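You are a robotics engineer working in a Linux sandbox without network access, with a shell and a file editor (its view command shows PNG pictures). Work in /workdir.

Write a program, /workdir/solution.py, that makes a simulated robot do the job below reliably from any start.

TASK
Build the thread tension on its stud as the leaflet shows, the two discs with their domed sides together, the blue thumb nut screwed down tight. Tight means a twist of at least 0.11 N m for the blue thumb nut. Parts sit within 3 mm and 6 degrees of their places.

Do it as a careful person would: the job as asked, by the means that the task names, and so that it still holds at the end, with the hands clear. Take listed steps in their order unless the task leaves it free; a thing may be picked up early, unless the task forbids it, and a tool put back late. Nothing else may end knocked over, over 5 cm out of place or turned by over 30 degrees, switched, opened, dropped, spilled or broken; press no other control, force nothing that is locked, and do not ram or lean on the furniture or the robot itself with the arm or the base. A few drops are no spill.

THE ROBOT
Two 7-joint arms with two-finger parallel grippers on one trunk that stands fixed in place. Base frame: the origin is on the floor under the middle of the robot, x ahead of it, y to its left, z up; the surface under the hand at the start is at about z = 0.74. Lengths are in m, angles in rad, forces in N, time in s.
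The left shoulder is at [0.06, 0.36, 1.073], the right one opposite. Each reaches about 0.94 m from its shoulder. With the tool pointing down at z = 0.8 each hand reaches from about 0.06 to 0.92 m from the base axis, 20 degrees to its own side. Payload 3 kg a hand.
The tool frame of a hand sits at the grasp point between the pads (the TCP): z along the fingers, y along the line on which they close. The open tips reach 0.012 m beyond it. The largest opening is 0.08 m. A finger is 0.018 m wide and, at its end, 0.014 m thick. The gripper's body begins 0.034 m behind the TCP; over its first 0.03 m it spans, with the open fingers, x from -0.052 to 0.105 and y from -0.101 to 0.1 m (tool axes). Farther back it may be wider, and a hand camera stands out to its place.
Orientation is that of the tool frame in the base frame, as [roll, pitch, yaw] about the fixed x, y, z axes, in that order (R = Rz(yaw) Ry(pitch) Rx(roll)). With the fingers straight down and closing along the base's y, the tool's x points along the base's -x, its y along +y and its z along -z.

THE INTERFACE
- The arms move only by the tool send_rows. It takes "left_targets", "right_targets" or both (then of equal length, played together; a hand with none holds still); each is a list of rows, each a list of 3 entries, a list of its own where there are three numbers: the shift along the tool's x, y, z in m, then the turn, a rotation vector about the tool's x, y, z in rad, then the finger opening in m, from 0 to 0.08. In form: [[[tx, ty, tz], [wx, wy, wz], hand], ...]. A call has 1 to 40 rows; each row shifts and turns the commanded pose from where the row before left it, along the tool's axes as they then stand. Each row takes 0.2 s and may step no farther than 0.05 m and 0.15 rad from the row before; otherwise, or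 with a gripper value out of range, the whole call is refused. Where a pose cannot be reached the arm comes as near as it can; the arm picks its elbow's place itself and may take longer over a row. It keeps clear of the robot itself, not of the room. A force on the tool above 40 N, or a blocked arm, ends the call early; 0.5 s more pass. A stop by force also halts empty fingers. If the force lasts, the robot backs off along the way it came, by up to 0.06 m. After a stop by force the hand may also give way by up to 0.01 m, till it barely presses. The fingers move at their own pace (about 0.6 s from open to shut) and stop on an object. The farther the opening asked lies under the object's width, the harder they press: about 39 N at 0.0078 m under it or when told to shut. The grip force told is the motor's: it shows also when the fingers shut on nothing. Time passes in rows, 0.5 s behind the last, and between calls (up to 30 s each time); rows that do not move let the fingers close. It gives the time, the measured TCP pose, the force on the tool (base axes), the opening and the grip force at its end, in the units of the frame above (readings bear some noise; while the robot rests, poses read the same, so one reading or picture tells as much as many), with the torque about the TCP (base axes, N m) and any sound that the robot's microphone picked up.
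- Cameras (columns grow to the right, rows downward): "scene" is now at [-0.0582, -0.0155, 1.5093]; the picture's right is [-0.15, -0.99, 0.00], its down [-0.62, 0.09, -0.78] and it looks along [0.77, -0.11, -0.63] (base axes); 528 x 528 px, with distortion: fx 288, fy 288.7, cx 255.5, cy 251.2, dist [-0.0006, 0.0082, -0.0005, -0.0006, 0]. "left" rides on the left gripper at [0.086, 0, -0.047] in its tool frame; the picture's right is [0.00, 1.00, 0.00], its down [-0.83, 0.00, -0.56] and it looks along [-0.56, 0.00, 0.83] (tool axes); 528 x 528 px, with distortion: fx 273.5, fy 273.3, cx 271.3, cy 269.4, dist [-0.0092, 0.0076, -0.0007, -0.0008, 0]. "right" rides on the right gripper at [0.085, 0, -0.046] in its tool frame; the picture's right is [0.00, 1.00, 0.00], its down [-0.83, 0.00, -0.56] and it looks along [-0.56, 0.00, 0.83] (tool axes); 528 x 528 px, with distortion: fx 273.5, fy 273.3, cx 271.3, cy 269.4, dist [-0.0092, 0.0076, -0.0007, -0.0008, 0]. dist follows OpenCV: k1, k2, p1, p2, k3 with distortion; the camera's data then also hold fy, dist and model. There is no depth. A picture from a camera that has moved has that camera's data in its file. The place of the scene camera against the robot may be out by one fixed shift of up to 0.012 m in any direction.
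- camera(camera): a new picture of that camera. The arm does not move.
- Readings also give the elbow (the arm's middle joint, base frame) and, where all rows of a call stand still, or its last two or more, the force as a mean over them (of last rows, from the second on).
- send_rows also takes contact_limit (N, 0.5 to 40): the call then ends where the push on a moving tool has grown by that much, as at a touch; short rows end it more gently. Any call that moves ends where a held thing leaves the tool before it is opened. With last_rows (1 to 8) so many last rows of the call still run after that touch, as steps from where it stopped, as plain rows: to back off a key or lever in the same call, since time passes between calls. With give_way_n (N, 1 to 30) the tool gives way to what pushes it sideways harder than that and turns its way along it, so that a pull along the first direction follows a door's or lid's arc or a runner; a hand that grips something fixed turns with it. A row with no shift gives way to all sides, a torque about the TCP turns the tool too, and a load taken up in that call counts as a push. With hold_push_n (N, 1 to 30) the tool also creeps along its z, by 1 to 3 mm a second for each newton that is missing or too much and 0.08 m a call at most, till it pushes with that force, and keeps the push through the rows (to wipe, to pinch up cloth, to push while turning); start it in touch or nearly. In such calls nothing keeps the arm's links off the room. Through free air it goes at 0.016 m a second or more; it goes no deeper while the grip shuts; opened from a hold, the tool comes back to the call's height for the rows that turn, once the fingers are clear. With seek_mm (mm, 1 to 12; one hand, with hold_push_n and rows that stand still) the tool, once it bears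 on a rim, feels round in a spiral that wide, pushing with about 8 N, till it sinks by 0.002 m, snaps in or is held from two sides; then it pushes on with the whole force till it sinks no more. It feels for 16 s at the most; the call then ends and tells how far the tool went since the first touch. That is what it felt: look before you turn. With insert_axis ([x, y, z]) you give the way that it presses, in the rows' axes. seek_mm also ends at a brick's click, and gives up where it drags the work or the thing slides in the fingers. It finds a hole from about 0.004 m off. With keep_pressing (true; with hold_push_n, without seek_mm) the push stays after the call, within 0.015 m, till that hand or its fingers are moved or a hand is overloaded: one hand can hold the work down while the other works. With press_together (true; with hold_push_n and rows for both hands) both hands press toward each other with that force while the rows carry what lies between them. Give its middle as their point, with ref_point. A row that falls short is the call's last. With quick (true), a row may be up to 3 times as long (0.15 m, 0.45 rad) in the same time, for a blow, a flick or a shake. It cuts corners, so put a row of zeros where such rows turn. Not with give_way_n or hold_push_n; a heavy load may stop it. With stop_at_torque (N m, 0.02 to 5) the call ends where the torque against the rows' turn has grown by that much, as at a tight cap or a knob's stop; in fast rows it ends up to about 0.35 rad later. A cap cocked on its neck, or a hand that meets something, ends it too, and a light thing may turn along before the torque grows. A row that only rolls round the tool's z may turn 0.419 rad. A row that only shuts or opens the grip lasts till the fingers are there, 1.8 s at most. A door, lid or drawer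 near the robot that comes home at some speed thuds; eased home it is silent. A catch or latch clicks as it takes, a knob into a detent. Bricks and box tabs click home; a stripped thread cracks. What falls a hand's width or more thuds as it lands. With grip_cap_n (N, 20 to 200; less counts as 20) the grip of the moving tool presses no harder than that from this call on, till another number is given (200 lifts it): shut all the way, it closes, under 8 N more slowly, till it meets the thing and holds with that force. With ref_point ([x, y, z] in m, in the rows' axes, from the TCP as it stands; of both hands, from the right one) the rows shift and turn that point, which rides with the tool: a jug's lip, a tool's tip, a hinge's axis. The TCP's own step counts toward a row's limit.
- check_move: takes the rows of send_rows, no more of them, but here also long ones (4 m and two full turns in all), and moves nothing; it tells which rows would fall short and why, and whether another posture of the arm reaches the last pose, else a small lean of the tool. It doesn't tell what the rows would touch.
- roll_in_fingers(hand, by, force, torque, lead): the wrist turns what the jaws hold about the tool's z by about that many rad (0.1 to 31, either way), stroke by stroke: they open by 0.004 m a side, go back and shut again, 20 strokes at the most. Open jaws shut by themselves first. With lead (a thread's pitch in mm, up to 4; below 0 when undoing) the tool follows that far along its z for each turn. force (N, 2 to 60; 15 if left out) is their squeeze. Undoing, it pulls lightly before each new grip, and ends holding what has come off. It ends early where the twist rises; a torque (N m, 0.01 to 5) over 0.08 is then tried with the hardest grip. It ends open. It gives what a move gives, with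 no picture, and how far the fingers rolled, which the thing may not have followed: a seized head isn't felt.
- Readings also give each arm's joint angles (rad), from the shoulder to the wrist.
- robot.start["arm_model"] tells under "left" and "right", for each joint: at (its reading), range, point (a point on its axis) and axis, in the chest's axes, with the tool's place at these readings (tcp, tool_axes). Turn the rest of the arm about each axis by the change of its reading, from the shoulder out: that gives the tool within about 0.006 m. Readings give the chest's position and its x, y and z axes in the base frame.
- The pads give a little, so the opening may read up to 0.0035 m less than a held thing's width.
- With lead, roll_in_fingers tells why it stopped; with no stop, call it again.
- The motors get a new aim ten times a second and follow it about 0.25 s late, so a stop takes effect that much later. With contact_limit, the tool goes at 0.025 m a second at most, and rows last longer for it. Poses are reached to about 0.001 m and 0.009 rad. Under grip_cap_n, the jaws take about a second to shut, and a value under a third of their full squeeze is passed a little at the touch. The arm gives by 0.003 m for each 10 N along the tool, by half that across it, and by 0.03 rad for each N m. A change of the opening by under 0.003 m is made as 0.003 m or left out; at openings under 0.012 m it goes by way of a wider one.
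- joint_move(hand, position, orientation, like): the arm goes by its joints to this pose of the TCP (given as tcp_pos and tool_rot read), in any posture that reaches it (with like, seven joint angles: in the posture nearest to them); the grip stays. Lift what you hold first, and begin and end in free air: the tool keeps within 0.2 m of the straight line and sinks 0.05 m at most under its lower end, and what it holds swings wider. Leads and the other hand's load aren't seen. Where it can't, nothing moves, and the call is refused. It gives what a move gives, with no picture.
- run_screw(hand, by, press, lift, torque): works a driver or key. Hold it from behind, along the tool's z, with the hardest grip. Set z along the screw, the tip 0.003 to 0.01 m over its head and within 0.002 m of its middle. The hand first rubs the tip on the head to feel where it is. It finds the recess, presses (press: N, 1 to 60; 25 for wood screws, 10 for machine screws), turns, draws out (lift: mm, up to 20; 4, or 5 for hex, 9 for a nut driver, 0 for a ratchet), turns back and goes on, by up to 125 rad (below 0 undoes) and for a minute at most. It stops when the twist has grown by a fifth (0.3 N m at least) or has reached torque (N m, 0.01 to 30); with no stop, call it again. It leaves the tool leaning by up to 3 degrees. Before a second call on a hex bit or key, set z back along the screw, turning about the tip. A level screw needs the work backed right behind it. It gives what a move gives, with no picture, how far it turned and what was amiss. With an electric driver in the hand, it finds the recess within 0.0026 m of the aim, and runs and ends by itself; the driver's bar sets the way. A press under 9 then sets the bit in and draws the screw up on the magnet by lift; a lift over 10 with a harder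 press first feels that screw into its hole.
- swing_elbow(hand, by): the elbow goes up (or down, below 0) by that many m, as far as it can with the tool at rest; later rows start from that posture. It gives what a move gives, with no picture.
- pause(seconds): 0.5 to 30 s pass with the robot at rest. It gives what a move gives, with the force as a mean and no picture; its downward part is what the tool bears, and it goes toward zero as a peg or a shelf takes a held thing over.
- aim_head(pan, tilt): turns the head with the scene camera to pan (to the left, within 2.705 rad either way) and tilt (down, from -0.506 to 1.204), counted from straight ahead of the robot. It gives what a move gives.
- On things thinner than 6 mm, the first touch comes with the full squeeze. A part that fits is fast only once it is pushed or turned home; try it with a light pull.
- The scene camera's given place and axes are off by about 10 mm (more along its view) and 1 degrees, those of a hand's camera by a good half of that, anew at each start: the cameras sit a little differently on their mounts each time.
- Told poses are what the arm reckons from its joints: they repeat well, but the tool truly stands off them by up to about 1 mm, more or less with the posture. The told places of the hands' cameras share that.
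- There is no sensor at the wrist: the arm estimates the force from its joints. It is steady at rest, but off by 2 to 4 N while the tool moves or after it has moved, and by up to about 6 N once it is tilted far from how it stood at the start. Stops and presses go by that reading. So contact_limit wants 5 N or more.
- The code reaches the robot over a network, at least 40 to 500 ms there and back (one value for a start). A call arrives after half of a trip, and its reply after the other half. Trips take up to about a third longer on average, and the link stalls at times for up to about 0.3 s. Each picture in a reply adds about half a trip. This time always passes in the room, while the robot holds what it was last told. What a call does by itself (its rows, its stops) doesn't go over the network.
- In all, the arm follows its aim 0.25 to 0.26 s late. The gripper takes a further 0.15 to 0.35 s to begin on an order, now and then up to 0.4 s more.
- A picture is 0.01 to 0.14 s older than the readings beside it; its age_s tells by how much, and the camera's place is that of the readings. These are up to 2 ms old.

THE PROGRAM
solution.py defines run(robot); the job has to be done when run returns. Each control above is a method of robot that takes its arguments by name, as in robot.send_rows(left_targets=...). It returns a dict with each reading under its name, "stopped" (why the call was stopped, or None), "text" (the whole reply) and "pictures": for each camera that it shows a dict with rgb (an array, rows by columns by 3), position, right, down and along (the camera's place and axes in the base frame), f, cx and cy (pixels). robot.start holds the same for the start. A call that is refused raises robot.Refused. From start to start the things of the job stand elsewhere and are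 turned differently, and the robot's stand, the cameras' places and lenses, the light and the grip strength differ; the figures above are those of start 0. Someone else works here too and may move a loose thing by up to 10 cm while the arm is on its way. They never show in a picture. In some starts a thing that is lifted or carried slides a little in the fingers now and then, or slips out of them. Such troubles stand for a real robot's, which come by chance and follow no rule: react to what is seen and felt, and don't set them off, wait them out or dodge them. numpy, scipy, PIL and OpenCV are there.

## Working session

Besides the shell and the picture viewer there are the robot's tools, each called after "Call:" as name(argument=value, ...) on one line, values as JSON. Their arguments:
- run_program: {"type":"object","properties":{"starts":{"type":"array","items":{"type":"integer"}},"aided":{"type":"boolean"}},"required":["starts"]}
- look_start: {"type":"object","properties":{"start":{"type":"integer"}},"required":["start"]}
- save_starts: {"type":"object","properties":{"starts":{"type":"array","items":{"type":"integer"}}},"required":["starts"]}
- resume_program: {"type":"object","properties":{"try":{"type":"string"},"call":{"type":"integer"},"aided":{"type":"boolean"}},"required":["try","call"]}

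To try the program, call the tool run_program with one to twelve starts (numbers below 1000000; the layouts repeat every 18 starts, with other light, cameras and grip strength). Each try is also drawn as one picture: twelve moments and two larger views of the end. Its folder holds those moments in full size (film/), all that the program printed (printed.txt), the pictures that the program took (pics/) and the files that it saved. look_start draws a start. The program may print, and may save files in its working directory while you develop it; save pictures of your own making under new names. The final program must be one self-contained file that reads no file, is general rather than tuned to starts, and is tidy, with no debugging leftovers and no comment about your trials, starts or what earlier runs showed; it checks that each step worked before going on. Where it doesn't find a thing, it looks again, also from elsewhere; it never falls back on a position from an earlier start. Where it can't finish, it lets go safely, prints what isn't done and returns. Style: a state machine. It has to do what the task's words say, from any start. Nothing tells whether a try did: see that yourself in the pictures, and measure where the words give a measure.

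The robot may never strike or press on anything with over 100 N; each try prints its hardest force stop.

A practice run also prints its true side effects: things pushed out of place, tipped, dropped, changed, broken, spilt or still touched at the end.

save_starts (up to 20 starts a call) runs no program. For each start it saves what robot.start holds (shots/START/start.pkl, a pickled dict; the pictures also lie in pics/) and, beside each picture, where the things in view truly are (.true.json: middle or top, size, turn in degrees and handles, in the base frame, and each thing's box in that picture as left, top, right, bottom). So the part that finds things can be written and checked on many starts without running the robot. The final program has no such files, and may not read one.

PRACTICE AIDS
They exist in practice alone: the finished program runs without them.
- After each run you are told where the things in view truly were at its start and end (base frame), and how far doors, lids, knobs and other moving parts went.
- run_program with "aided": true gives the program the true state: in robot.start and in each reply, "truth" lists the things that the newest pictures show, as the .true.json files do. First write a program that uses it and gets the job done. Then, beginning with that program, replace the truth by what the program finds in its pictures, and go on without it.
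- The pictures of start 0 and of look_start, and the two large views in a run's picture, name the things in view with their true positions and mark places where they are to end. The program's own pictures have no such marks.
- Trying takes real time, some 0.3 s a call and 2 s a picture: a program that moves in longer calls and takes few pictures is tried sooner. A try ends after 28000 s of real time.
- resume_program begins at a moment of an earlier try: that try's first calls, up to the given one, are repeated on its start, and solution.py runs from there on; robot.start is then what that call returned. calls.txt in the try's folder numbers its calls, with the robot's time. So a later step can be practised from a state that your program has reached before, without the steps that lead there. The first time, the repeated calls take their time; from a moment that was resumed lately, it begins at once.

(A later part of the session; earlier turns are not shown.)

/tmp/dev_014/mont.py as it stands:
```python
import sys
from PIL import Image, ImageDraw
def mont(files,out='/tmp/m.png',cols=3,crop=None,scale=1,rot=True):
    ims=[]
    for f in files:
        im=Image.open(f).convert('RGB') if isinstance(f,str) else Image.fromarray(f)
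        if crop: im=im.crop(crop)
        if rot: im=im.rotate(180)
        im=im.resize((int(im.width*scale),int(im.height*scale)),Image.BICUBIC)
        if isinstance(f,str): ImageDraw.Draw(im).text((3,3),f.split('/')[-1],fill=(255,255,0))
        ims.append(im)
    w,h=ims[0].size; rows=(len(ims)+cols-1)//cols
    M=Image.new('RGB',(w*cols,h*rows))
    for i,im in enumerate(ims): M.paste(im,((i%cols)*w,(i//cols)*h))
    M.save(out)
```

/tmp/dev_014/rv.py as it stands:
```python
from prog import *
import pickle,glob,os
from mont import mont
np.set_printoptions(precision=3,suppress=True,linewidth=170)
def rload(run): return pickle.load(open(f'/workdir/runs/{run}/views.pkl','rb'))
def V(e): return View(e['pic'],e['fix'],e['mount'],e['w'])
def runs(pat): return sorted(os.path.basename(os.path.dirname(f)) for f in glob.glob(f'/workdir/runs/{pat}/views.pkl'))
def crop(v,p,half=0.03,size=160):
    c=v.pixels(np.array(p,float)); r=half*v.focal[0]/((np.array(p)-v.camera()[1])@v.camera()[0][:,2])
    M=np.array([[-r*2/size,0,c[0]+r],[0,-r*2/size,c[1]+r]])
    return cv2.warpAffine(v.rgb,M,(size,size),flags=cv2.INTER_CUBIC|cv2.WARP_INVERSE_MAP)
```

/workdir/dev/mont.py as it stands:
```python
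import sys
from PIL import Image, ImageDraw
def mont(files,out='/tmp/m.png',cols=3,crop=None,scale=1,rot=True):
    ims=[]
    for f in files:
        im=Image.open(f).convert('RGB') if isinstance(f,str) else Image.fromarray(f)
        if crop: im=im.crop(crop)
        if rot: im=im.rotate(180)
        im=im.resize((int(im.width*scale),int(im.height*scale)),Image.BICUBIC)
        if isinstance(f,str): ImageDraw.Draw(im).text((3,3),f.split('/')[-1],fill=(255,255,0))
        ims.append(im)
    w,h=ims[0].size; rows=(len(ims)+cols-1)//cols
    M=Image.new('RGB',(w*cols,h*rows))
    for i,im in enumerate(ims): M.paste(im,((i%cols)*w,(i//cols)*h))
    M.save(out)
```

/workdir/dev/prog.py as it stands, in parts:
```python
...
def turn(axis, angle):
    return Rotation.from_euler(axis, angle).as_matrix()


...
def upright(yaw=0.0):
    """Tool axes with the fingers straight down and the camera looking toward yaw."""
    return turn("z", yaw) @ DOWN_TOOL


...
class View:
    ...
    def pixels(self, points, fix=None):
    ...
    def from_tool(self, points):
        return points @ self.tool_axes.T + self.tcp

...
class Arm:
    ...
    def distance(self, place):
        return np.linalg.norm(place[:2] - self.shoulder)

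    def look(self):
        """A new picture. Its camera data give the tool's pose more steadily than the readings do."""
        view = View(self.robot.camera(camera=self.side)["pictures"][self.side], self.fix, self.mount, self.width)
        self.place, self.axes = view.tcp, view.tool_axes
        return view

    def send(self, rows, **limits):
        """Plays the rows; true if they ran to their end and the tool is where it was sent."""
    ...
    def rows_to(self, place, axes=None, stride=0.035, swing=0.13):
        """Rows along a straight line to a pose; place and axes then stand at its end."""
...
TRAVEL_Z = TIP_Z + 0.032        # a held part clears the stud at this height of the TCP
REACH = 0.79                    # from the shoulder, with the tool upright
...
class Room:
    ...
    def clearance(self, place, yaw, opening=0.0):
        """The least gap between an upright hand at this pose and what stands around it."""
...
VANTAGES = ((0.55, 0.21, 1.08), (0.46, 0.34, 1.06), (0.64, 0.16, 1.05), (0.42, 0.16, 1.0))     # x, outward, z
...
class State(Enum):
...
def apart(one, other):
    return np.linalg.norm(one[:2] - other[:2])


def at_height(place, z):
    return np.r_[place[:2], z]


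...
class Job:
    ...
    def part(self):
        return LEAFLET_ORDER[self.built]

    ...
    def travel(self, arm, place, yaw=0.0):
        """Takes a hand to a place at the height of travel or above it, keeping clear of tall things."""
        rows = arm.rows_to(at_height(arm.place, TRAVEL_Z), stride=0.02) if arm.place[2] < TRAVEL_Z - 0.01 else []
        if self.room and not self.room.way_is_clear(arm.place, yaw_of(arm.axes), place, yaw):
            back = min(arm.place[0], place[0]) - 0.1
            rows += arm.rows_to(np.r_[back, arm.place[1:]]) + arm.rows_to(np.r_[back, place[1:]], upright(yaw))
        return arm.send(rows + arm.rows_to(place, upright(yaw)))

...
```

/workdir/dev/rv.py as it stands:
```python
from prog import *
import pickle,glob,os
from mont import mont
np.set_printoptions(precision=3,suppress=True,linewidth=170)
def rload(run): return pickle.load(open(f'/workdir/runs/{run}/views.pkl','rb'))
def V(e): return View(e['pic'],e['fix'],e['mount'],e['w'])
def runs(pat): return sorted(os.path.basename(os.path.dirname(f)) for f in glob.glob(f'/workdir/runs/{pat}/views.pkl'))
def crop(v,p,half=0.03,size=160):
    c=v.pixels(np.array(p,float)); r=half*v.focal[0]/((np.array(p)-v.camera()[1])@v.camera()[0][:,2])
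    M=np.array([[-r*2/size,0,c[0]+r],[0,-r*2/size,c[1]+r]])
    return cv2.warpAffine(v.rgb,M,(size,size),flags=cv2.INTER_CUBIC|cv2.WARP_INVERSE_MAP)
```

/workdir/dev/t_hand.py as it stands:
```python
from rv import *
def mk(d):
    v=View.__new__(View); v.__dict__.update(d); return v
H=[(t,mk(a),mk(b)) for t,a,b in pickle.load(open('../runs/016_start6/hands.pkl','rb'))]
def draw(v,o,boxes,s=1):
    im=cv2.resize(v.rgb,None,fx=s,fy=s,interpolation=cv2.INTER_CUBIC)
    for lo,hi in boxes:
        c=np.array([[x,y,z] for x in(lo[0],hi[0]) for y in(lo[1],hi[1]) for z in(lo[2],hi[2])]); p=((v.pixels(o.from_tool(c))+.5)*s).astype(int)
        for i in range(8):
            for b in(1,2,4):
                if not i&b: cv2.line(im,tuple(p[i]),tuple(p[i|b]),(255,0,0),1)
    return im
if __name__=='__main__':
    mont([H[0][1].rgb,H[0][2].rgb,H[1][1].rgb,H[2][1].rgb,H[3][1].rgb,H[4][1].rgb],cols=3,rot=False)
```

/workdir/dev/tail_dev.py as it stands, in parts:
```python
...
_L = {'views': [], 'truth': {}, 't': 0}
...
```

View /tmp/m.png

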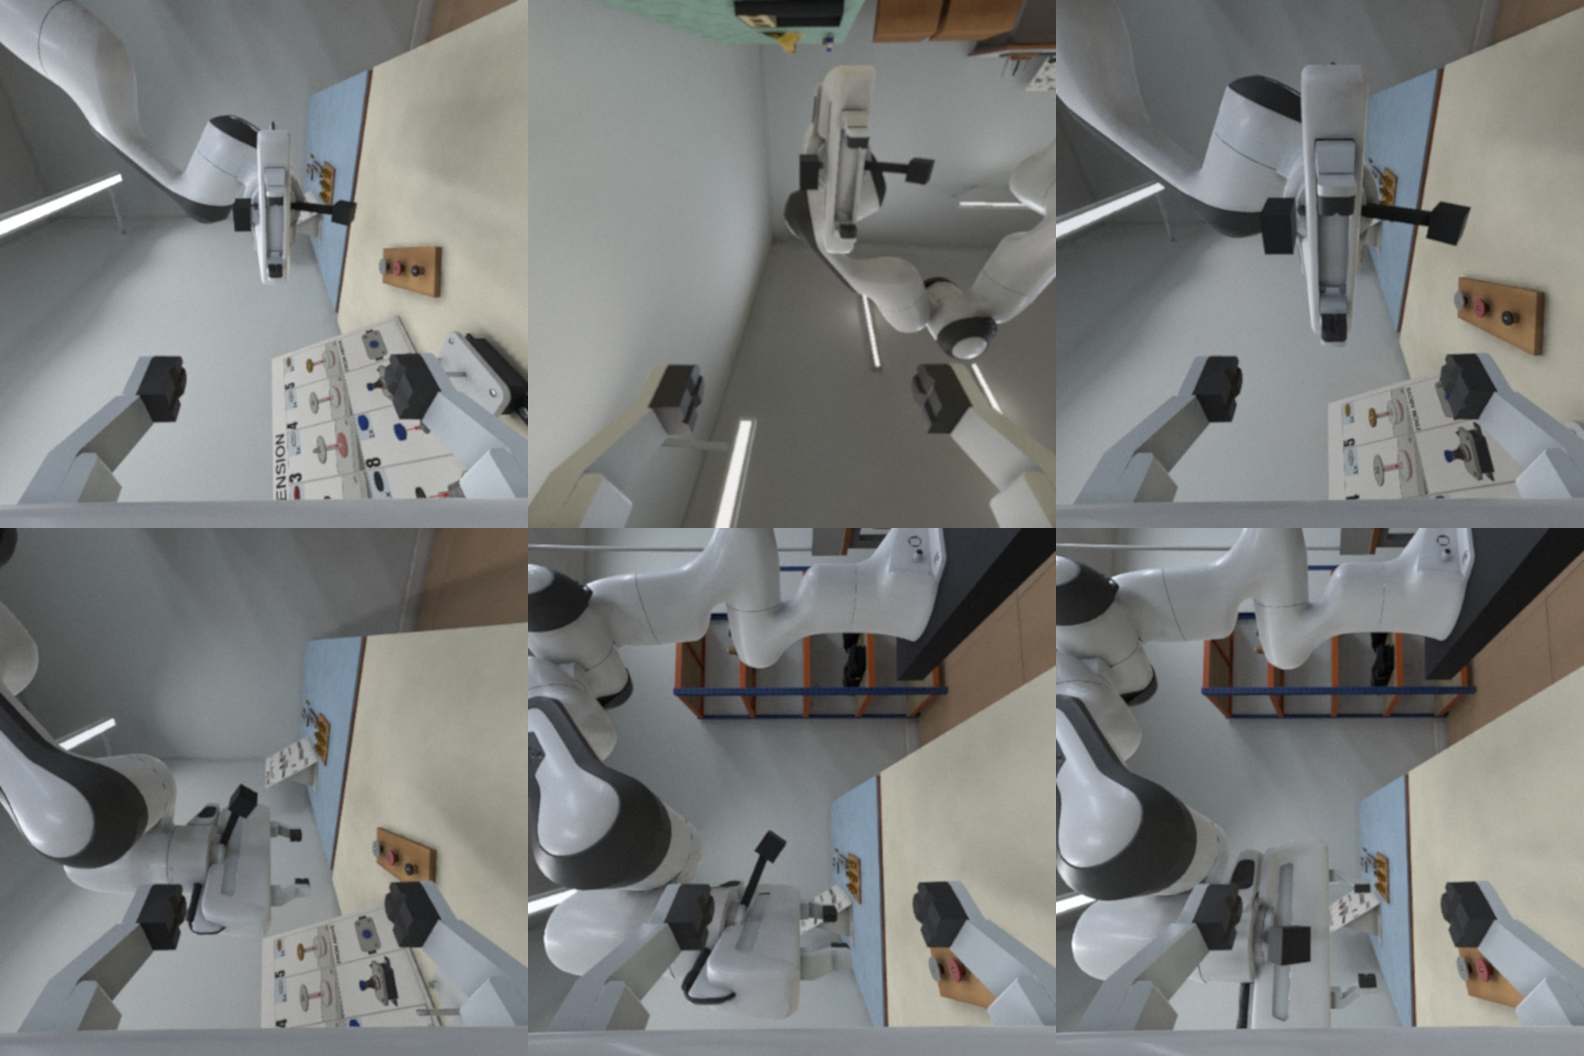

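```bash
cd /workdir/dev; cat > t_hand2.py <<'E'
from t_hand import *
B=[((-.021,-.101,-.07),(.021,.101,-.034)),((-.03,-.104,-.1),(.03,.104,-.07)),((.072,-.014,-.075),(.106,.014,-.036)),((-.052,-.017,-.075),(-.02,.017,-.045))]
ims=[]
for k,i in ((1,1),(0,2),(3,1),(4,1)):
    v,o=H[k][i],H[k][3-i]; im=draw(v,o,B,3); c=(v.pixels(o.from_tool(np.array([.02,0,-.05])))*3).astype(int).clip(400,1584-400)
    ims.append(im[c[1]-400:c[1]+400,c[0]-350:c[0]+350])
mont(ims,cols=2,rot=False)
E
python t_hand2.py
```

```text
(no output)
```

View /tmp/m.png

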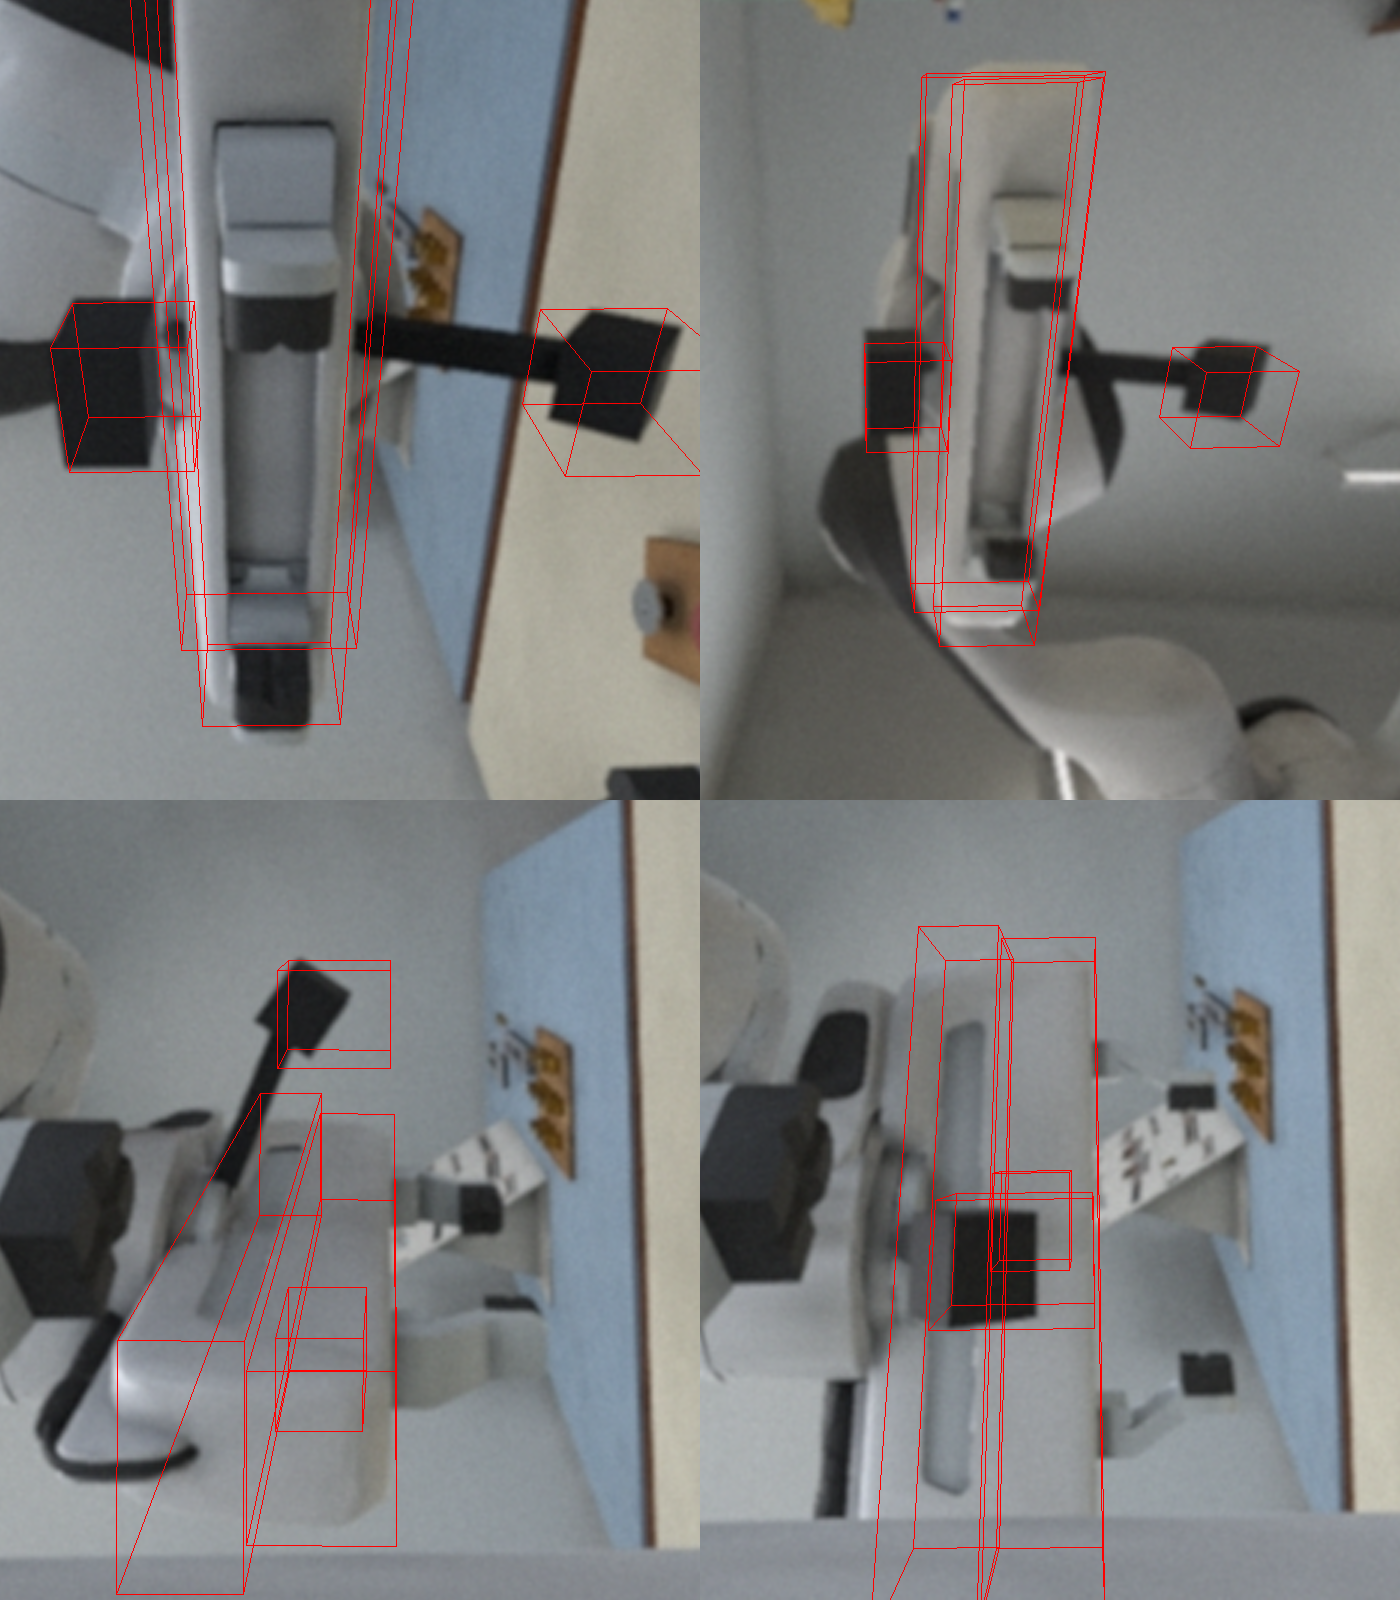

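```bash
cd /workdir/dev; cat > e11.py <<'E'

import random
def carry(self):
    arm=self.arm; _L['job']=self; _L['state']='DROP'
    random.seed(int(self.room.base[0]*1e5)+self.built)
    above=at_height(self.room.base,TRAVEL_Z)
    rows=arm.rows_to(at_height(arm.place,TRAVEL_Z),stride=0.02); start=arm.place.copy()
    far=arm.rows_to(above,upright(0)); step=apart(start,above)/len(far)
    k=max(0,len(far)-int(round(random.uniform(0.10,0.18)/step)))
    for r in far[k:]: r[2]=0.06
    arm.opening=0.06; arm.send(rows+far)
    keep=self.views
    _L['state']='DROPSURVEY'; arm.opening=0.08; self.travel(arm,np.multiply(VANTAGES[0],[1,arm.outward,1])); arm.look()
    used=[np.array(t['centre']) for t in _L['now'] if t['name'][:4]==self.part.name[:4]]
    old=_L.setdefault('old',[])
    c=[t for t in _L['now'] if t['name'][:4]==self.part.name[:4] and all(np.linalg.norm(np.array(t['centre'])-o)>.004 for o in old) and not (t['tilt']==180 and abs(t['centre'][2]-.764)<.001)]
    if c:
        t=c[0]; p=np.array(t['centre']); old.append(p)
        print('The drop',self.built,(1e3*((p-at_height(self.room.base,0))@turn('z',self.room.base[3]))).round(),t['tilt'])
        _L['state']='DROPVIEW'; self.target=p; arm.opening=2*self.part.radius+0.016
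        if arm.distance(p)<REACH:
            for yaw,z in ((0,TRAVEL_Z),(1.2,TRAVEL_Z),(-1.2,TRAVEL_Z)):
                if self.room.clearance(at_height(p,z),yaw)>0:
                    self.travel(arm,at_height(p,z),yaw); arm.look()
    else: print('The drop',self.built,'unseen')
    self.built+=1; self.attempts=self.surveys=0; self.ruled_out=[]
    return State.CHOOSE if self.built<7 else State.WITHDRAW
Job.carry=carry
E
cat prog.py tail_dev.py e11.py > ../solution.py
```

```text
(no output)
```

Call:
run_program(starts=[36,38,39,40,41,42,43,45,47,48,49,50], aided=true)

```text
start 36: the program ran to its end; ended at 262 s after 136 calls; force stops 0; side effects: none; picture: runs/017_start36/film.png
truly, at the start (base frame, m): red felt washer middle [0.577, -0.3, 0.764], turned -79.0 degrees; tension disc middle [0.658, 0.07, 0.764], turned -107.0 degrees; tension disc middle [0.59, -0.365, 0.764], turned -79.0 degrees; brass release washer middle [0.618, -0.056, 0.764], turned -107.0 degrees; cone spring middle [0.677, 0.133, 0.771], turned -107.0 degrees; black stop washer middle [0.565, -0.235, 0.764], turned -79.0 degrees; blue thumb nut middle [0.638, 0.007, 0.768], turned -107.0 degrees; long peg board middle [0.648, 0.038, 0.753], turned -107.0 degrees; short peg board middle [0.577, -0.3, 0.753], turned -79.0 degrees
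truly, at the end (base frame, m): red felt washer middle [0.64, -0.215, 0.78], turned -80.0 degrees; tension disc middle [0.663, -0.133, 0.78], turned -108.0 degrees; tension disc middle [0.609, -0.301, 0.754], turned -76.0 degrees; brass release washer middle [0.64, -0.114, 0.742], turned -112.0 degrees; cone spring middle [0.666, -0.097, 0.749], turned -107.0 degrees; black stop washer middle [0.592, -0.209, 0.754], turned -69.0 degrees; blue thumb nut middle [0.617, -0.125, 0.746], turned -9.0 degrees; short peg board middle [0.577, -0.3, 0.753], turned -79.0 degrees
The drop 0 [-19. -41. 780.] 0
The drop 1 [-11.  44. 780.] 0
The drop 2 [ -34. -131.  754.] 180
The drop 3 [-37.  58. 742.] 0
The drop 4 [-15.  79. 749.] 0
The drop 5 [-67. -44. 754.] 180
The drop 6 [-57.  43. 746.] 180 built 7

start 38: the program ran to its end; ended at 220 s after 123 calls; force stops 0; side effects: none; picture: runs/017_start38/film.png
truly, at the start (base frame, m): red felt washer middle [0.639, -0.244, 0.764], turned -82.0 degrees; tension disc middle [0.634, 0.211, 0.764], turned -82.0 degrees; tension disc middle [0.648, -0.309, 0.764], turned -82.0 degrees; brass release washer middle [0.652, 0.08, 0.764], turned -82.0 degrees; cone spring middle [0.625, 0.276, 0.771], turned -82.0 degrees; black stop washer middle [0.629, -0.178, 0.764], turned -82.0 degrees; blue thumb nut middle [0.643, 0.146, 0.768], turned -82.0 degrees; short peg board middle [0.639, -0.244, 0.753], turned -82.0 degrees; long peg board middle [0.639, 0.178, 0.753], turned -82.0 degrees; leaflet middle [0.881, -0.137, 0.873], turned -77.0 degrees
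truly, at the end (base frame, m): red felt washer middle [0.653, -0.15, 0.754], turned -82.0 degrees; tension disc middle [0.666, 0.012, 0.78], turned -84.0 degrees; tension disc middle [0.679, -0.124, 0.742], turned 107.0 degrees; brass release washer middle [0.654, 0.061, 0.759], turned -75.0 degrees; cone spring middle [0.603, -0.09, 0.749], turned 5.0 degrees; black stop washer middle [0.649, -0.107, 0.742], turned 20.0 degrees; blue thumb nut middle [0.744, -0.004, 0.752], turned 138.0 degrees; short peg board middle [0.638, -0.244, 0.753], turned -82.0 degrees
The drop 0 [ -18. -124.  754.] 0
The drop 1 [ -6.  40. 780.] 0
The drop 2 [  8. -98. 742.] 0
The drop 3 [-18.  88. 759.] 25
The drop 4 [-68. -64. 749.] 104
The drop 5 [-22. -81. 742.] 180
The drop 6 [ 73.  22. 752.] 90 built 7

start 39: the program ran to its end; ended at 224 s after 139 calls; force stops 0; side effects: none; picture: runs/017_start39/film.png
truly, at the start (base frame, m): red felt washer middle [0.558, -0.084, 0.764], turned -66.0 degrees; tension disc middle [0.543, 0.254, 0.764], turned -109.0 degrees; tension disc middle [0.584, -0.144, 0.764], turned -66.0 degrees; brass release washer middle [0.499, 0.13, 0.764], turned -109.0 degrees; cone spring middle [0.564, 0.317, 0.771], turned -109.0 degrees; black stop washer middle [0.531, -0.024, 0.764], turned -66.0 degrees; blue thumb nut middle [0.521, 0.192, 0.768], turned -109.0 degrees; short peg board middle [0.558, -0.084, 0.753], turned -66.0 degrees; long peg board middle [0.532, 0.223, 0.753], turned -109.0 degrees; leaflet middle [0.865, 0.039, 0.873], turned -84.0 degrees
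truly, at the end (base frame, m): red felt washer middle [0.597, -0.02, 0.742], turned -67.0 degrees; tension disc middle [0.61, 0.157, 0.742], turned -179.0 degrees; tension disc middle [0.632, -0.007, 0.742], turned -66.0 degrees; brass release washer middle [0.554, 0.116, 0.742], turned -109.0 degrees; cone spring middle [0.583, 0.195, 0.749], turned -105.0 degrees; black stop washer middle [0.551, -0.008, 0.754], turned -67.0 degrees; blue thumb nut middle [0.6, 0.129, 0.746], turned -109.0 degrees; long peg board middle [0.532, 0.223, 0.753], turned -109.0 degrees
The drop 0 [-70. -98. 742.] 0
The drop 1 [-41.  77. 742.] 180
The drop 2 [-34. -88. 742.] 180
The drop 3 [-100.   42.  742.] 0
The drop 4 [-64. 118. 749.] 0
The drop 5 [-115.  -81.  754.] 0
The drop 6 [-53.  51. 746.] 0 built 7

start 40: the program ran to its end; ended at 209 s after 129 calls; force stops 0; side effects: none; picture: runs/017_start40/film.png
truly, at the start (base frame, m): red felt washer middle [0.603, -0.196, 0.764], turned -90.0 degrees; tension disc middle [0.66, 0.201, 0.764], turned -122.0 degrees; tension disc middle [0.603, -0.262, 0.764], turned -90.0 degrees; brass release washer middle [0.59, 0.09, 0.764], turned -122.0 degrees; cone spring middle [0.696, 0.257, 0.771], turned -122.0 degrees; black stop washer middle [0.602, -0.13, 0.764], turned -90.0 degrees; blue thumb nut middle [0.625, 0.145, 0.768], turned -122.0 degrees; short peg board middle [0.603, -0.196, 0.753], turned -90.0 degrees; leaflet middle [0.886, -0.177, 0.873], turned -94.0 degrees; long peg board middle [0.643, 0.173, 0.753], turned -122.0 degrees
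truly, at the end (base frame, m): 
The drop 0 [ -52. -104.  754.] 0
The drop 1 [-37.  94. 742.] 0
The drop 2 [-26. -67. 742.] 0
The drop 3 [-52.  47. 742.] 0
The drop 4 [ -5. 114. 749.] 104
The drop 5 [-56. -58. 754.] 0
The drop 6 unseen built 7

start 41: the program ran to its end; ended at 159 s after 108 calls; force stops 0; side effects: none; picture: runs/017_start41/film.png
truly, at the start (base frame, m): red felt washer middle [0.564, -0.343, 0.764], turned -126.0 degrees; tension disc middle [0.591, 0.046, 0.764], turned -79.0 degrees; tension disc middle [0.525, -0.396, 0.764], turned -126.0 degrees; brass release washer middle [0.617, -0.084, 0.764], turned -79.0 degrees; cone spring middle [0.579, 0.111, 0.771], turned -79.0 degrees; black stop washer middle [0.603, -0.29, 0.764], turned -126.0 degrees; blue thumb nut middle [0.604, -0.019, 0.768], turned -79.0 degrees; short peg board middle [0.564, -0.343, 0.753], turned -126.0 degrees; long peg board middle [0.598, 0.013, 0.753], turned -79.0 degrees; leaflet middle [0.833, -0.315, 0.873], turned -107.0 degrees
truly, at the end (base frame, m): red felt washer middle [0.577, -0.314, 0.754], turned -126.0 degrees; tension disc middle [0.613, -0.041, 0.754], turned 97.0 degrees; tension disc middle [0.6, -0.264, 0.754], turned -116.0 degrees; brass release washer middle [0.201, -0.017, 0.048], turned 119.0 degrees; cone spring middle [0.579, 0.112, 0.771], turned -78.0 degrees; black stop washer middle [0.601, -0.265, 0.758], turned 130.0 degrees; blue thumb nut middle [0.607, -0.016, 0.768], turned -80.0 degrees; short peg board middle [0.564, -0.343, 0.753], turned -126.0 degrees
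The drop 0 [ -37. -134.  754.] 0
The drop 1 [-64. 138. 754.] 180
The drop 2 [-26. -80. 754.] 180
Cannot find the brass release washer.
Not done: brass release washer, cone spring, black stop washer, blue thumb nut built 3

start 42: the program ran to its end; ended at 228 s after 147 calls; force stops 0; side effects: none; picture: runs/017_start42/film.png
truly, at the start (base frame, m): red felt washer middle [0.702, -0.216, 0.764], turned -60.0 degrees; tension disc middle [0.645, 0.311, 0.764], turned -80.0 degrees; tension disc middle [0.735, -0.273, 0.764], turned -60.0 degrees; brass release washer middle [0.669, 0.181, 0.764], turned -80.0 degrees; cone spring middle [0.633, 0.376, 0.771], turned -80.0 degrees; black stop washer middle [0.668, -0.159, 0.764], turned -60.0 degrees; blue thumb nut middle [0.657, 0.246, 0.768], turned -80.0 degrees; long peg board middle [0.651, 0.279, 0.753], turned -80.0 degrees; short peg board middle [0.702, -0.216, 0.753], turned -60.0 degrees; leaflet middle [0.914, 0.006, 0.873], turned -93.0 degrees
truly, at the end (base frame, m): red felt washer middle [0.697, -0.084, 0.742], turned -60.0 degrees; tension disc middle [0.674, 0.122, 0.742], turned -79.0 degrees; tension disc middle [0.709, -0.07, 0.745], turned -61.0 degrees; brass release washer middle [0.675, 0.135, 0.746], turned -82.0 degrees; cone spring middle [0.644, 0.231, 0.761], turned -106.0 degrees; black stop washer middle [0.635, -0.055, 0.742], turned -59.0 degrees; blue thumb nut middle [0.678, 0.118, 0.754], turned -107.0 degrees; long peg board middle [0.651, 0.279, 0.753], turned -79.0 degrees
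The drop 0 [  -1. -106.  742.] 0
The drop 1 [-10. 102. 742.] 0
The drop 2 [ 12. -92. 745.] 165
The drop 3 [ -8. 114. 746.] 18
The drop 4 [-27. 207. 761.] 104
The drop 5 [-61. -72. 742.] 0
The drop 6 [ -6.  97. 754.] 39 built 7

start 43: the program ran to its end; ended at 239 s after 122 calls; force stops 0; side effects: none; picture: runs/017_start43/film.png
truly, at the start (base frame, m): red felt washer middle [0.775, -0.127, 0.764], turned -92.0 degrees; tension disc middle [0.688, 0.252, 0.764], turned -114.0 degrees; tension disc middle [0.773, -0.193, 0.764], turned -92.0 degrees; brass release washer middle [0.635, 0.131, 0.764], turned -114.0 degrees; cone spring middle [0.714, 0.312, 0.771], turned -114.0 degrees; black stop washer middle [0.778, -0.062, 0.764], turned -92.0 degrees; blue thumb nut middle [0.661, 0.191, 0.768], turned -114.0 degrees; long peg board middle [0.675, 0.221, 0.753], turned -114.0 degrees; short peg board middle [0.775, -0.127, 0.753], turned -92.0 degrees
truly, at the end (base frame, m): 
The drop 0 [ 21. -86. 749.] 32
The drop 1 [ 14.  87. 749.] 23
The drop 2 [ -2. -78. 744.] 172
The drop 3 [-48.  44. 754.] 180
The drop 4 [ 63. -71. 749.] 0
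The drop 5 unseen
The drop 6 unseen built 7

start 45: the program ran to its end; ended at 216 s after 132 calls; force stops 0; side effects: none; picture: runs/017_start45/film.png
truly, at the start (base frame, m): red felt washer middle [0.695, -0.13, 0.764], turned -99.0 degrees; tension disc middle [0.652, 0.22, 0.764], turned -100.0 degrees; tension disc middle [0.684, -0.195, 0.764], turned -99.0 degrees; brass release washer middle [0.628, 0.09, 0.764], turned -100.0 degrees; cone spring middle [0.664, 0.285, 0.771], turned -100.0 degrees; black stop washer middle [0.705, -0.065, 0.764], turned -99.0 degrees; blue thumb nut middle [0.64, 0.155, 0.768], turned -100.0 degrees; long peg board middle [0.646, 0.187, 0.753], turned -100.0 degrees; short peg board middle [0.695, -0.13, 0.753], turned -99.0 degrees
truly, at the end (base frame, m): red felt washer middle [0.711, -0.017, 0.742], turned -102.0 degrees; tension disc middle [0.668, 0.186, 0.754], turned -101.0 degrees; tension disc middle [0.713, 0.017, 0.742], turned -95.0 degrees; brass release washer middle [0.683, 0.076, 0.742], turned 15.0 degrees; cone spring middle [0.796, 0.151, 0.749], turned -88.0 degrees; black stop washer middle [0.716, 0.007, 0.746], turned -90.0 degrees; blue thumb nut middle [0.688, 0.124, 0.746], turned -141.0 degrees
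The drop 0 [-35. -93. 742.] 0
The drop 1 [-33. 114. 754.] 0
The drop 2 [-26. -61. 742.] 180
The drop 3 [-42.   3. 742.] 180
The drop 4 [ 85.  52. 749.] 0
The drop 5 [-25. -71. 746.] 0
The drop 6 [-27.  49. 746.] 0 built 7

start 47: the program ran to its end; ended at 165 s after 117 calls; force stops 0; side effects: none; picture: runs/017_start47/film.png
truly, at the start (base frame, m): red felt washer middle [0.579, -0.275, 0.764], turned -93.0 degrees; tension disc middle [0.504, 0.116, 0.764], turned -63.0 degrees; tension disc middle [0.576, -0.341, 0.764], turned -93.0 degrees; brass release washer middle [0.564, -0.002, 0.764], turned -63.0 degrees; cone spring middle [0.474, 0.175, 0.771], turned -63.0 degrees; black stop washer middle [0.582, -0.209, 0.764], turned -93.0 degrees; blue thumb nut middle [0.534, 0.057, 0.768], turned -63.0 degrees; leaflet middle [0.814, -0.037, 0.873], turned -103.0 degrees; long peg board middle [0.519, 0.086, 0.753], turned -63.0 degrees; short peg board middle [0.579, -0.275, 0.753], turned -93.0 degrees
truly, at the end (base frame, m): red felt washer middle [0.601, -0.182, 0.754], turned -92.0 degrees; tension disc middle [0.556, 0.034, 0.754], turned -63.0 degrees; tension disc middle [0.605, -0.188, 0.758], turned -95.0 degrees; brass release washer middle [0.542, -0.035, 0.754], turned -146.0 degrees; cone spring middle [0.734, 0.1, 0.749], turned -28.0 degrees; black stop washer middle [0.593, -0.15, 0.742], turned -92.0 degrees; blue thumb nut middle [0.569, 0.022, 0.76], turned -97.0 degrees; short peg board middle [0.579, -0.275, 0.753], turned -93.0 degrees
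The drop 0 [ -13. -112.  754.] 0
The drop 1 [-76.  96. 754.] 0
The drop 2 [  -9. -114.  758.] 180
The drop 3 [-84.  26. 754.] 180
The drop 4 [ 96. 178. 749.] 104
The drop 5 [-22. -84. 742.] 0
The drop 6 [-62.  85. 760.] 22 built 7

start 48: the program ran to its end; ended at 204 s after 112 calls; force stops 0; side effects: none; picture: runs/017_start48/film.png
truly, at the start (base frame, m): red felt washer middle [0.719, -0.017, 0.764], turned -85.0 degrees; tension disc middle [0.64, 0.449, 0.764], turned -113.0 degrees; tension disc middle [0.724, -0.083, 0.764], turned -85.0 degrees; brass release washer middle [0.589, 0.327, 0.764], turned -113.0 degrees; cone spring middle [0.666, 0.509, 0.771], turned -113.0 degrees; black stop washer middle [0.713, 0.049, 0.764], turned -85.0 degrees; blue thumb nut middle [0.615, 0.388, 0.768], turned -113.0 degrees; long peg board middle [0.627, 0.418, 0.753], turned -113.0 degrees; short peg board middle [0.719, -0.017, 0.753], turned -85.0 degrees; leaflet middle [0.884, 0.119, 0.873], turned -92.0 degrees
truly, at the end (base frame, m): 
The drop 0 [ 32. -65. 742.] 0
The drop 1 [ 16. 108. 742.] 0
The drop 2 unseen
The drop 3 unseen
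The drop 4 unseen
The drop 5 unseen
The drop 6 unseen built 7

start 49: the program ran to its end; ended at 223 s after 131 calls; force stops 0; side effects: none; picture: runs/017_start49/film.png
truly, at the start (base frame, m): red felt washer middle [0.656, -0.157, 0.764], turned -92.0 degrees; tension disc middle [0.594, 0.198, 0.764], turned -97.0 degrees; tension disc middle [0.654, -0.223, 0.764], turned -92.0 degrees; brass release washer middle [0.579, 0.067, 0.764], turned -97.0 degrees; cone spring middle [0.602, 0.264, 0.771], turned -97.0 degrees; black stop washer middle [0.659, -0.091, 0.764], turned -92.0 degrees; blue thumb nut middle [0.587, 0.133, 0.768], turned -97.0 degrees; short peg board middle [0.656, -0.157, 0.753], turned -92.0 degrees; long peg board middle [0.59, 0.165, 0.753], turned -97.0 degrees; leaflet middle [0.892, 0.005, 0.873], turned -83.0 degrees
truly, at the end (base frame, m): red felt washer middle [0.684, -0.075, 0.754], turned -92.0 degrees; tension disc middle [0.671, 0.077, 0.742], turned -95.0 degrees; tension disc middle [0.694, -0.08, 0.758], turned -92.0 degrees; brass release washer middle [0.612, 0.053, 0.754], turned -97.0 degrees; cone spring middle [0.675, 0.103, 0.751], turned -80.0 degrees; black stop washer middle [0.672, -0.033, 0.742], turned 98.0 degrees; blue thumb nut middle [0.616, 0.103, 0.758], turned -97.0 degrees
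The drop 0 [-46. -77. 754.] 0
The drop 1 [-34.  76. 742.] 0
The drop 2 [-36. -84. 758.] 180
The drop 3 [-96.  61. 754.] 0
The drop 4 [-26. 100. 751.] 9
The drop 5 [-51. -34. 742.] 180
The drop 6 [-84. 110. 758.] 0 built 7

start 50: the program ran to its end; ended at 348 s after 189 calls; force stops 0; side effects: none; picture: runs/017_start50/film.png
truly, at the start (base frame, m): red felt washer middle [0.679, -0.135, 0.764], turned -110.0 degrees; tension disc middle [0.614, 0.293, 0.764], turned -78.0 degrees; tension disc middle [0.656, -0.196, 0.764], turned -110.0 degrees; brass release washer middle [0.642, 0.163, 0.764], turned -78.0 degrees; cone spring middle [0.601, 0.357, 0.771], turned -78.0 degrees; black stop washer middle [0.702, -0.073, 0.764], turned -110.0 degrees; blue thumb nut middle [0.628, 0.228, 0.768], turned -78.0 degrees; long peg board middle [0.621, 0.26, 0.753], turned -78.0 degrees; short peg board middle [0.679, -0.135, 0.753], turned -110.0 degrees
truly, at the end (base frame, m): 
The drop 0 [-38. -95. 763.] 44
The drop 1 [-29. 141. 749.] 24
The drop 2 [-29. -52. 742.] 180
The drop 3 [-37.  58. 742.] 0
The drop 4 [168.  83. 749.] 104
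The drop 5 unseen
The drop 6 unseen built 7
```

```bash
cd /workdir/dev; grep -B7 -A2 -m2 'unseen' ../runs/017_start48/log.txt | cut -c1-200; python - <<'E'
from rv import *
L=rload('017_start48'); print([(e['state'][:5],len(e['truth'])) for e in L])
ims=[]
for r in runs('017_*'):
    seen=set()
    for e in rload(r):
        if e['state']=='DROPVIEW' and e['built'] not in seen:
            seen.add(e['built']); im=crop(V(e),e['target'],0.04,130).copy(); cv2.putText(im,f"{r[-2:]}.{e['built']}",(2,12),0,.4,(255,255,0)); ims.append(im)
mont(ims,cols=12,rot=False)
E
```

```text
      locate [713.7 -86.2 777.6]0.38
      unevenness 0.050
      hole_rise -0.7
GRASP t94.3 #49 built2 [724.0 -81.6 762.0] [-0.1 0.0 -6.8 0.0 0.0]
  view18 #52 right tcp[723.5 -80.9 770.4] yaw0.26 w0.0499 truth[([0.626, 0.247, 0.742], 0), ([0.724, -0.083, 0.764], 180)]
      locate [723.7 -81.6 763.1]0.78
  view19 #58 right tcp[549.7 -209.4 1079.5] yaw-0.00 w0.08 truth[]
The drop 2 unseen
CHOOSE t111.2 #58 built3 [724.0 -81.6 762.0] [-0.1 0.0 -7.3 0.0 0.0]
APPROACH t111.2 #58 built3 [590.6 327.5 762.0] [-0.1 0.0 -7.3 0.0 0.0]
--
      locate [602.3 329.2 750.1]0.47
      locate [610.4 329.4 740.0]0.32
      locate [575.9 323.8 777.8]0.50
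GRASP t121.7 #63 built3 [589.9 327.3 762.0] [-0.1 0.0 -7.3 0.0 0.0]
  view22 #66 left tcp[590.5 327.3 771.2] yaw-0.01 w0.0429 truth[]
      locate [589.1 327.4 763.3]0.96
  view23 #72 left tcp[549.5 211.0 1079.9] yaw0.00 w0.0797 truth[]
The drop 3 unseen
CHOOSE t136.7 #72 built4 [589.9 327.3 762.0] [-0.0 0.0 -7.9 0.0 0.0]
APPROACH t136.7 #72 built4 [668.3 510.8 762.0] [-0.0 0.0 -7.9 0.0 0.0]
[('SURVE', 10), ('SURVE', 10), ('APPRO', 10), ('APPRO', 10), ('GRASP', 10), ('DROPS', 9), ('DROPV', 10), ('DROPV', 10), ('DROPV', 10), ('APPRO', 9), ('APPRO', 9), ('GRASP', 9), ('DROPS', 10), ('DROPV', 9), ('DROPV', 10), ('DROPV', 9), ('APPRO', 9), ('APPRO', 9), ('GRASP', 9), ('DROPS', 0), ('APPRO', 0), ('APPRO', 0), ('GRASP', 0), ('DROPS', 0), ('APPRO', 0), ('APPRO', 0), ('GRASP', 0), ('DROPS', 0), ('APPRO', 0), ('APPRO', 0), ('GRASP', 0), ('DROPS', 0), ('APPRO', 0), ('APPRO', 0), ('GRASP', 0), ('DROPS', 0)]
```

View /tmp/m.png

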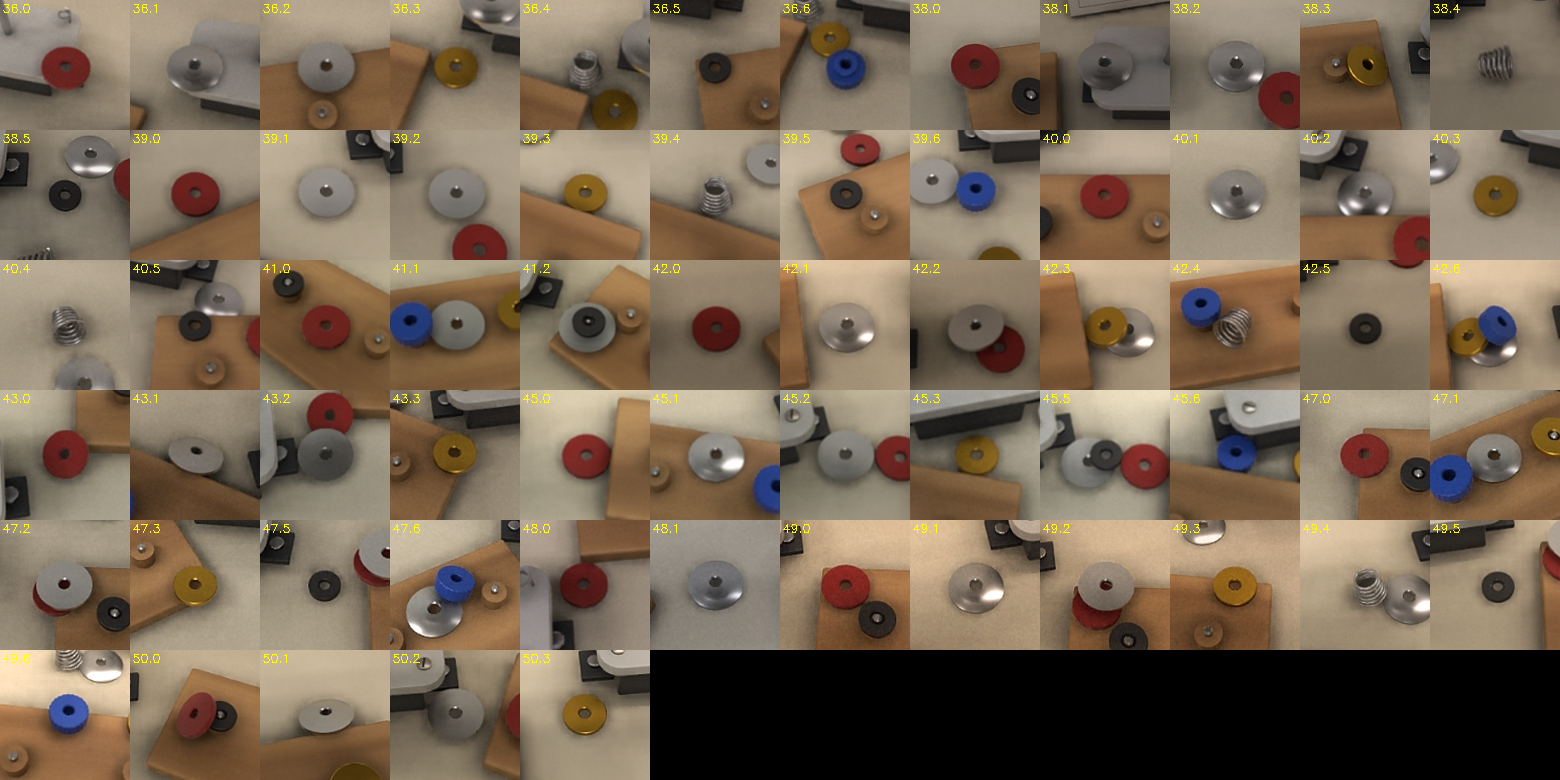

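```bash
cd /workdir/dev; python - <<'E'
from rv import *
ims=[]
for r in ('017_start48','017_start40','017_start43','017_start50'):
    e=[e for e in rload(r) if not e['truth']][0]; print(r,e['built'],e['state']); ims.append(e['pic']['rgb'])
mont(ims,cols=2,scale=1.4)
E
tail -n 3 ../runs/017_start48/calls.txt | cut -c1-200; grep -hi -E 'thud|sound' ../runs/017_start{48,40,43,50,41}/log.txt | cut -c1-150 | head -20
```

```text
017_start48 2 DROPSURVEY
017_start40 6 DROPSURVEY
017_start43 5 DROPSURVEY
017_start50 5 DROPSURVEY
110 200.7 s send_rows
111 201.1 s camera
112 204.2 s send_rows
```

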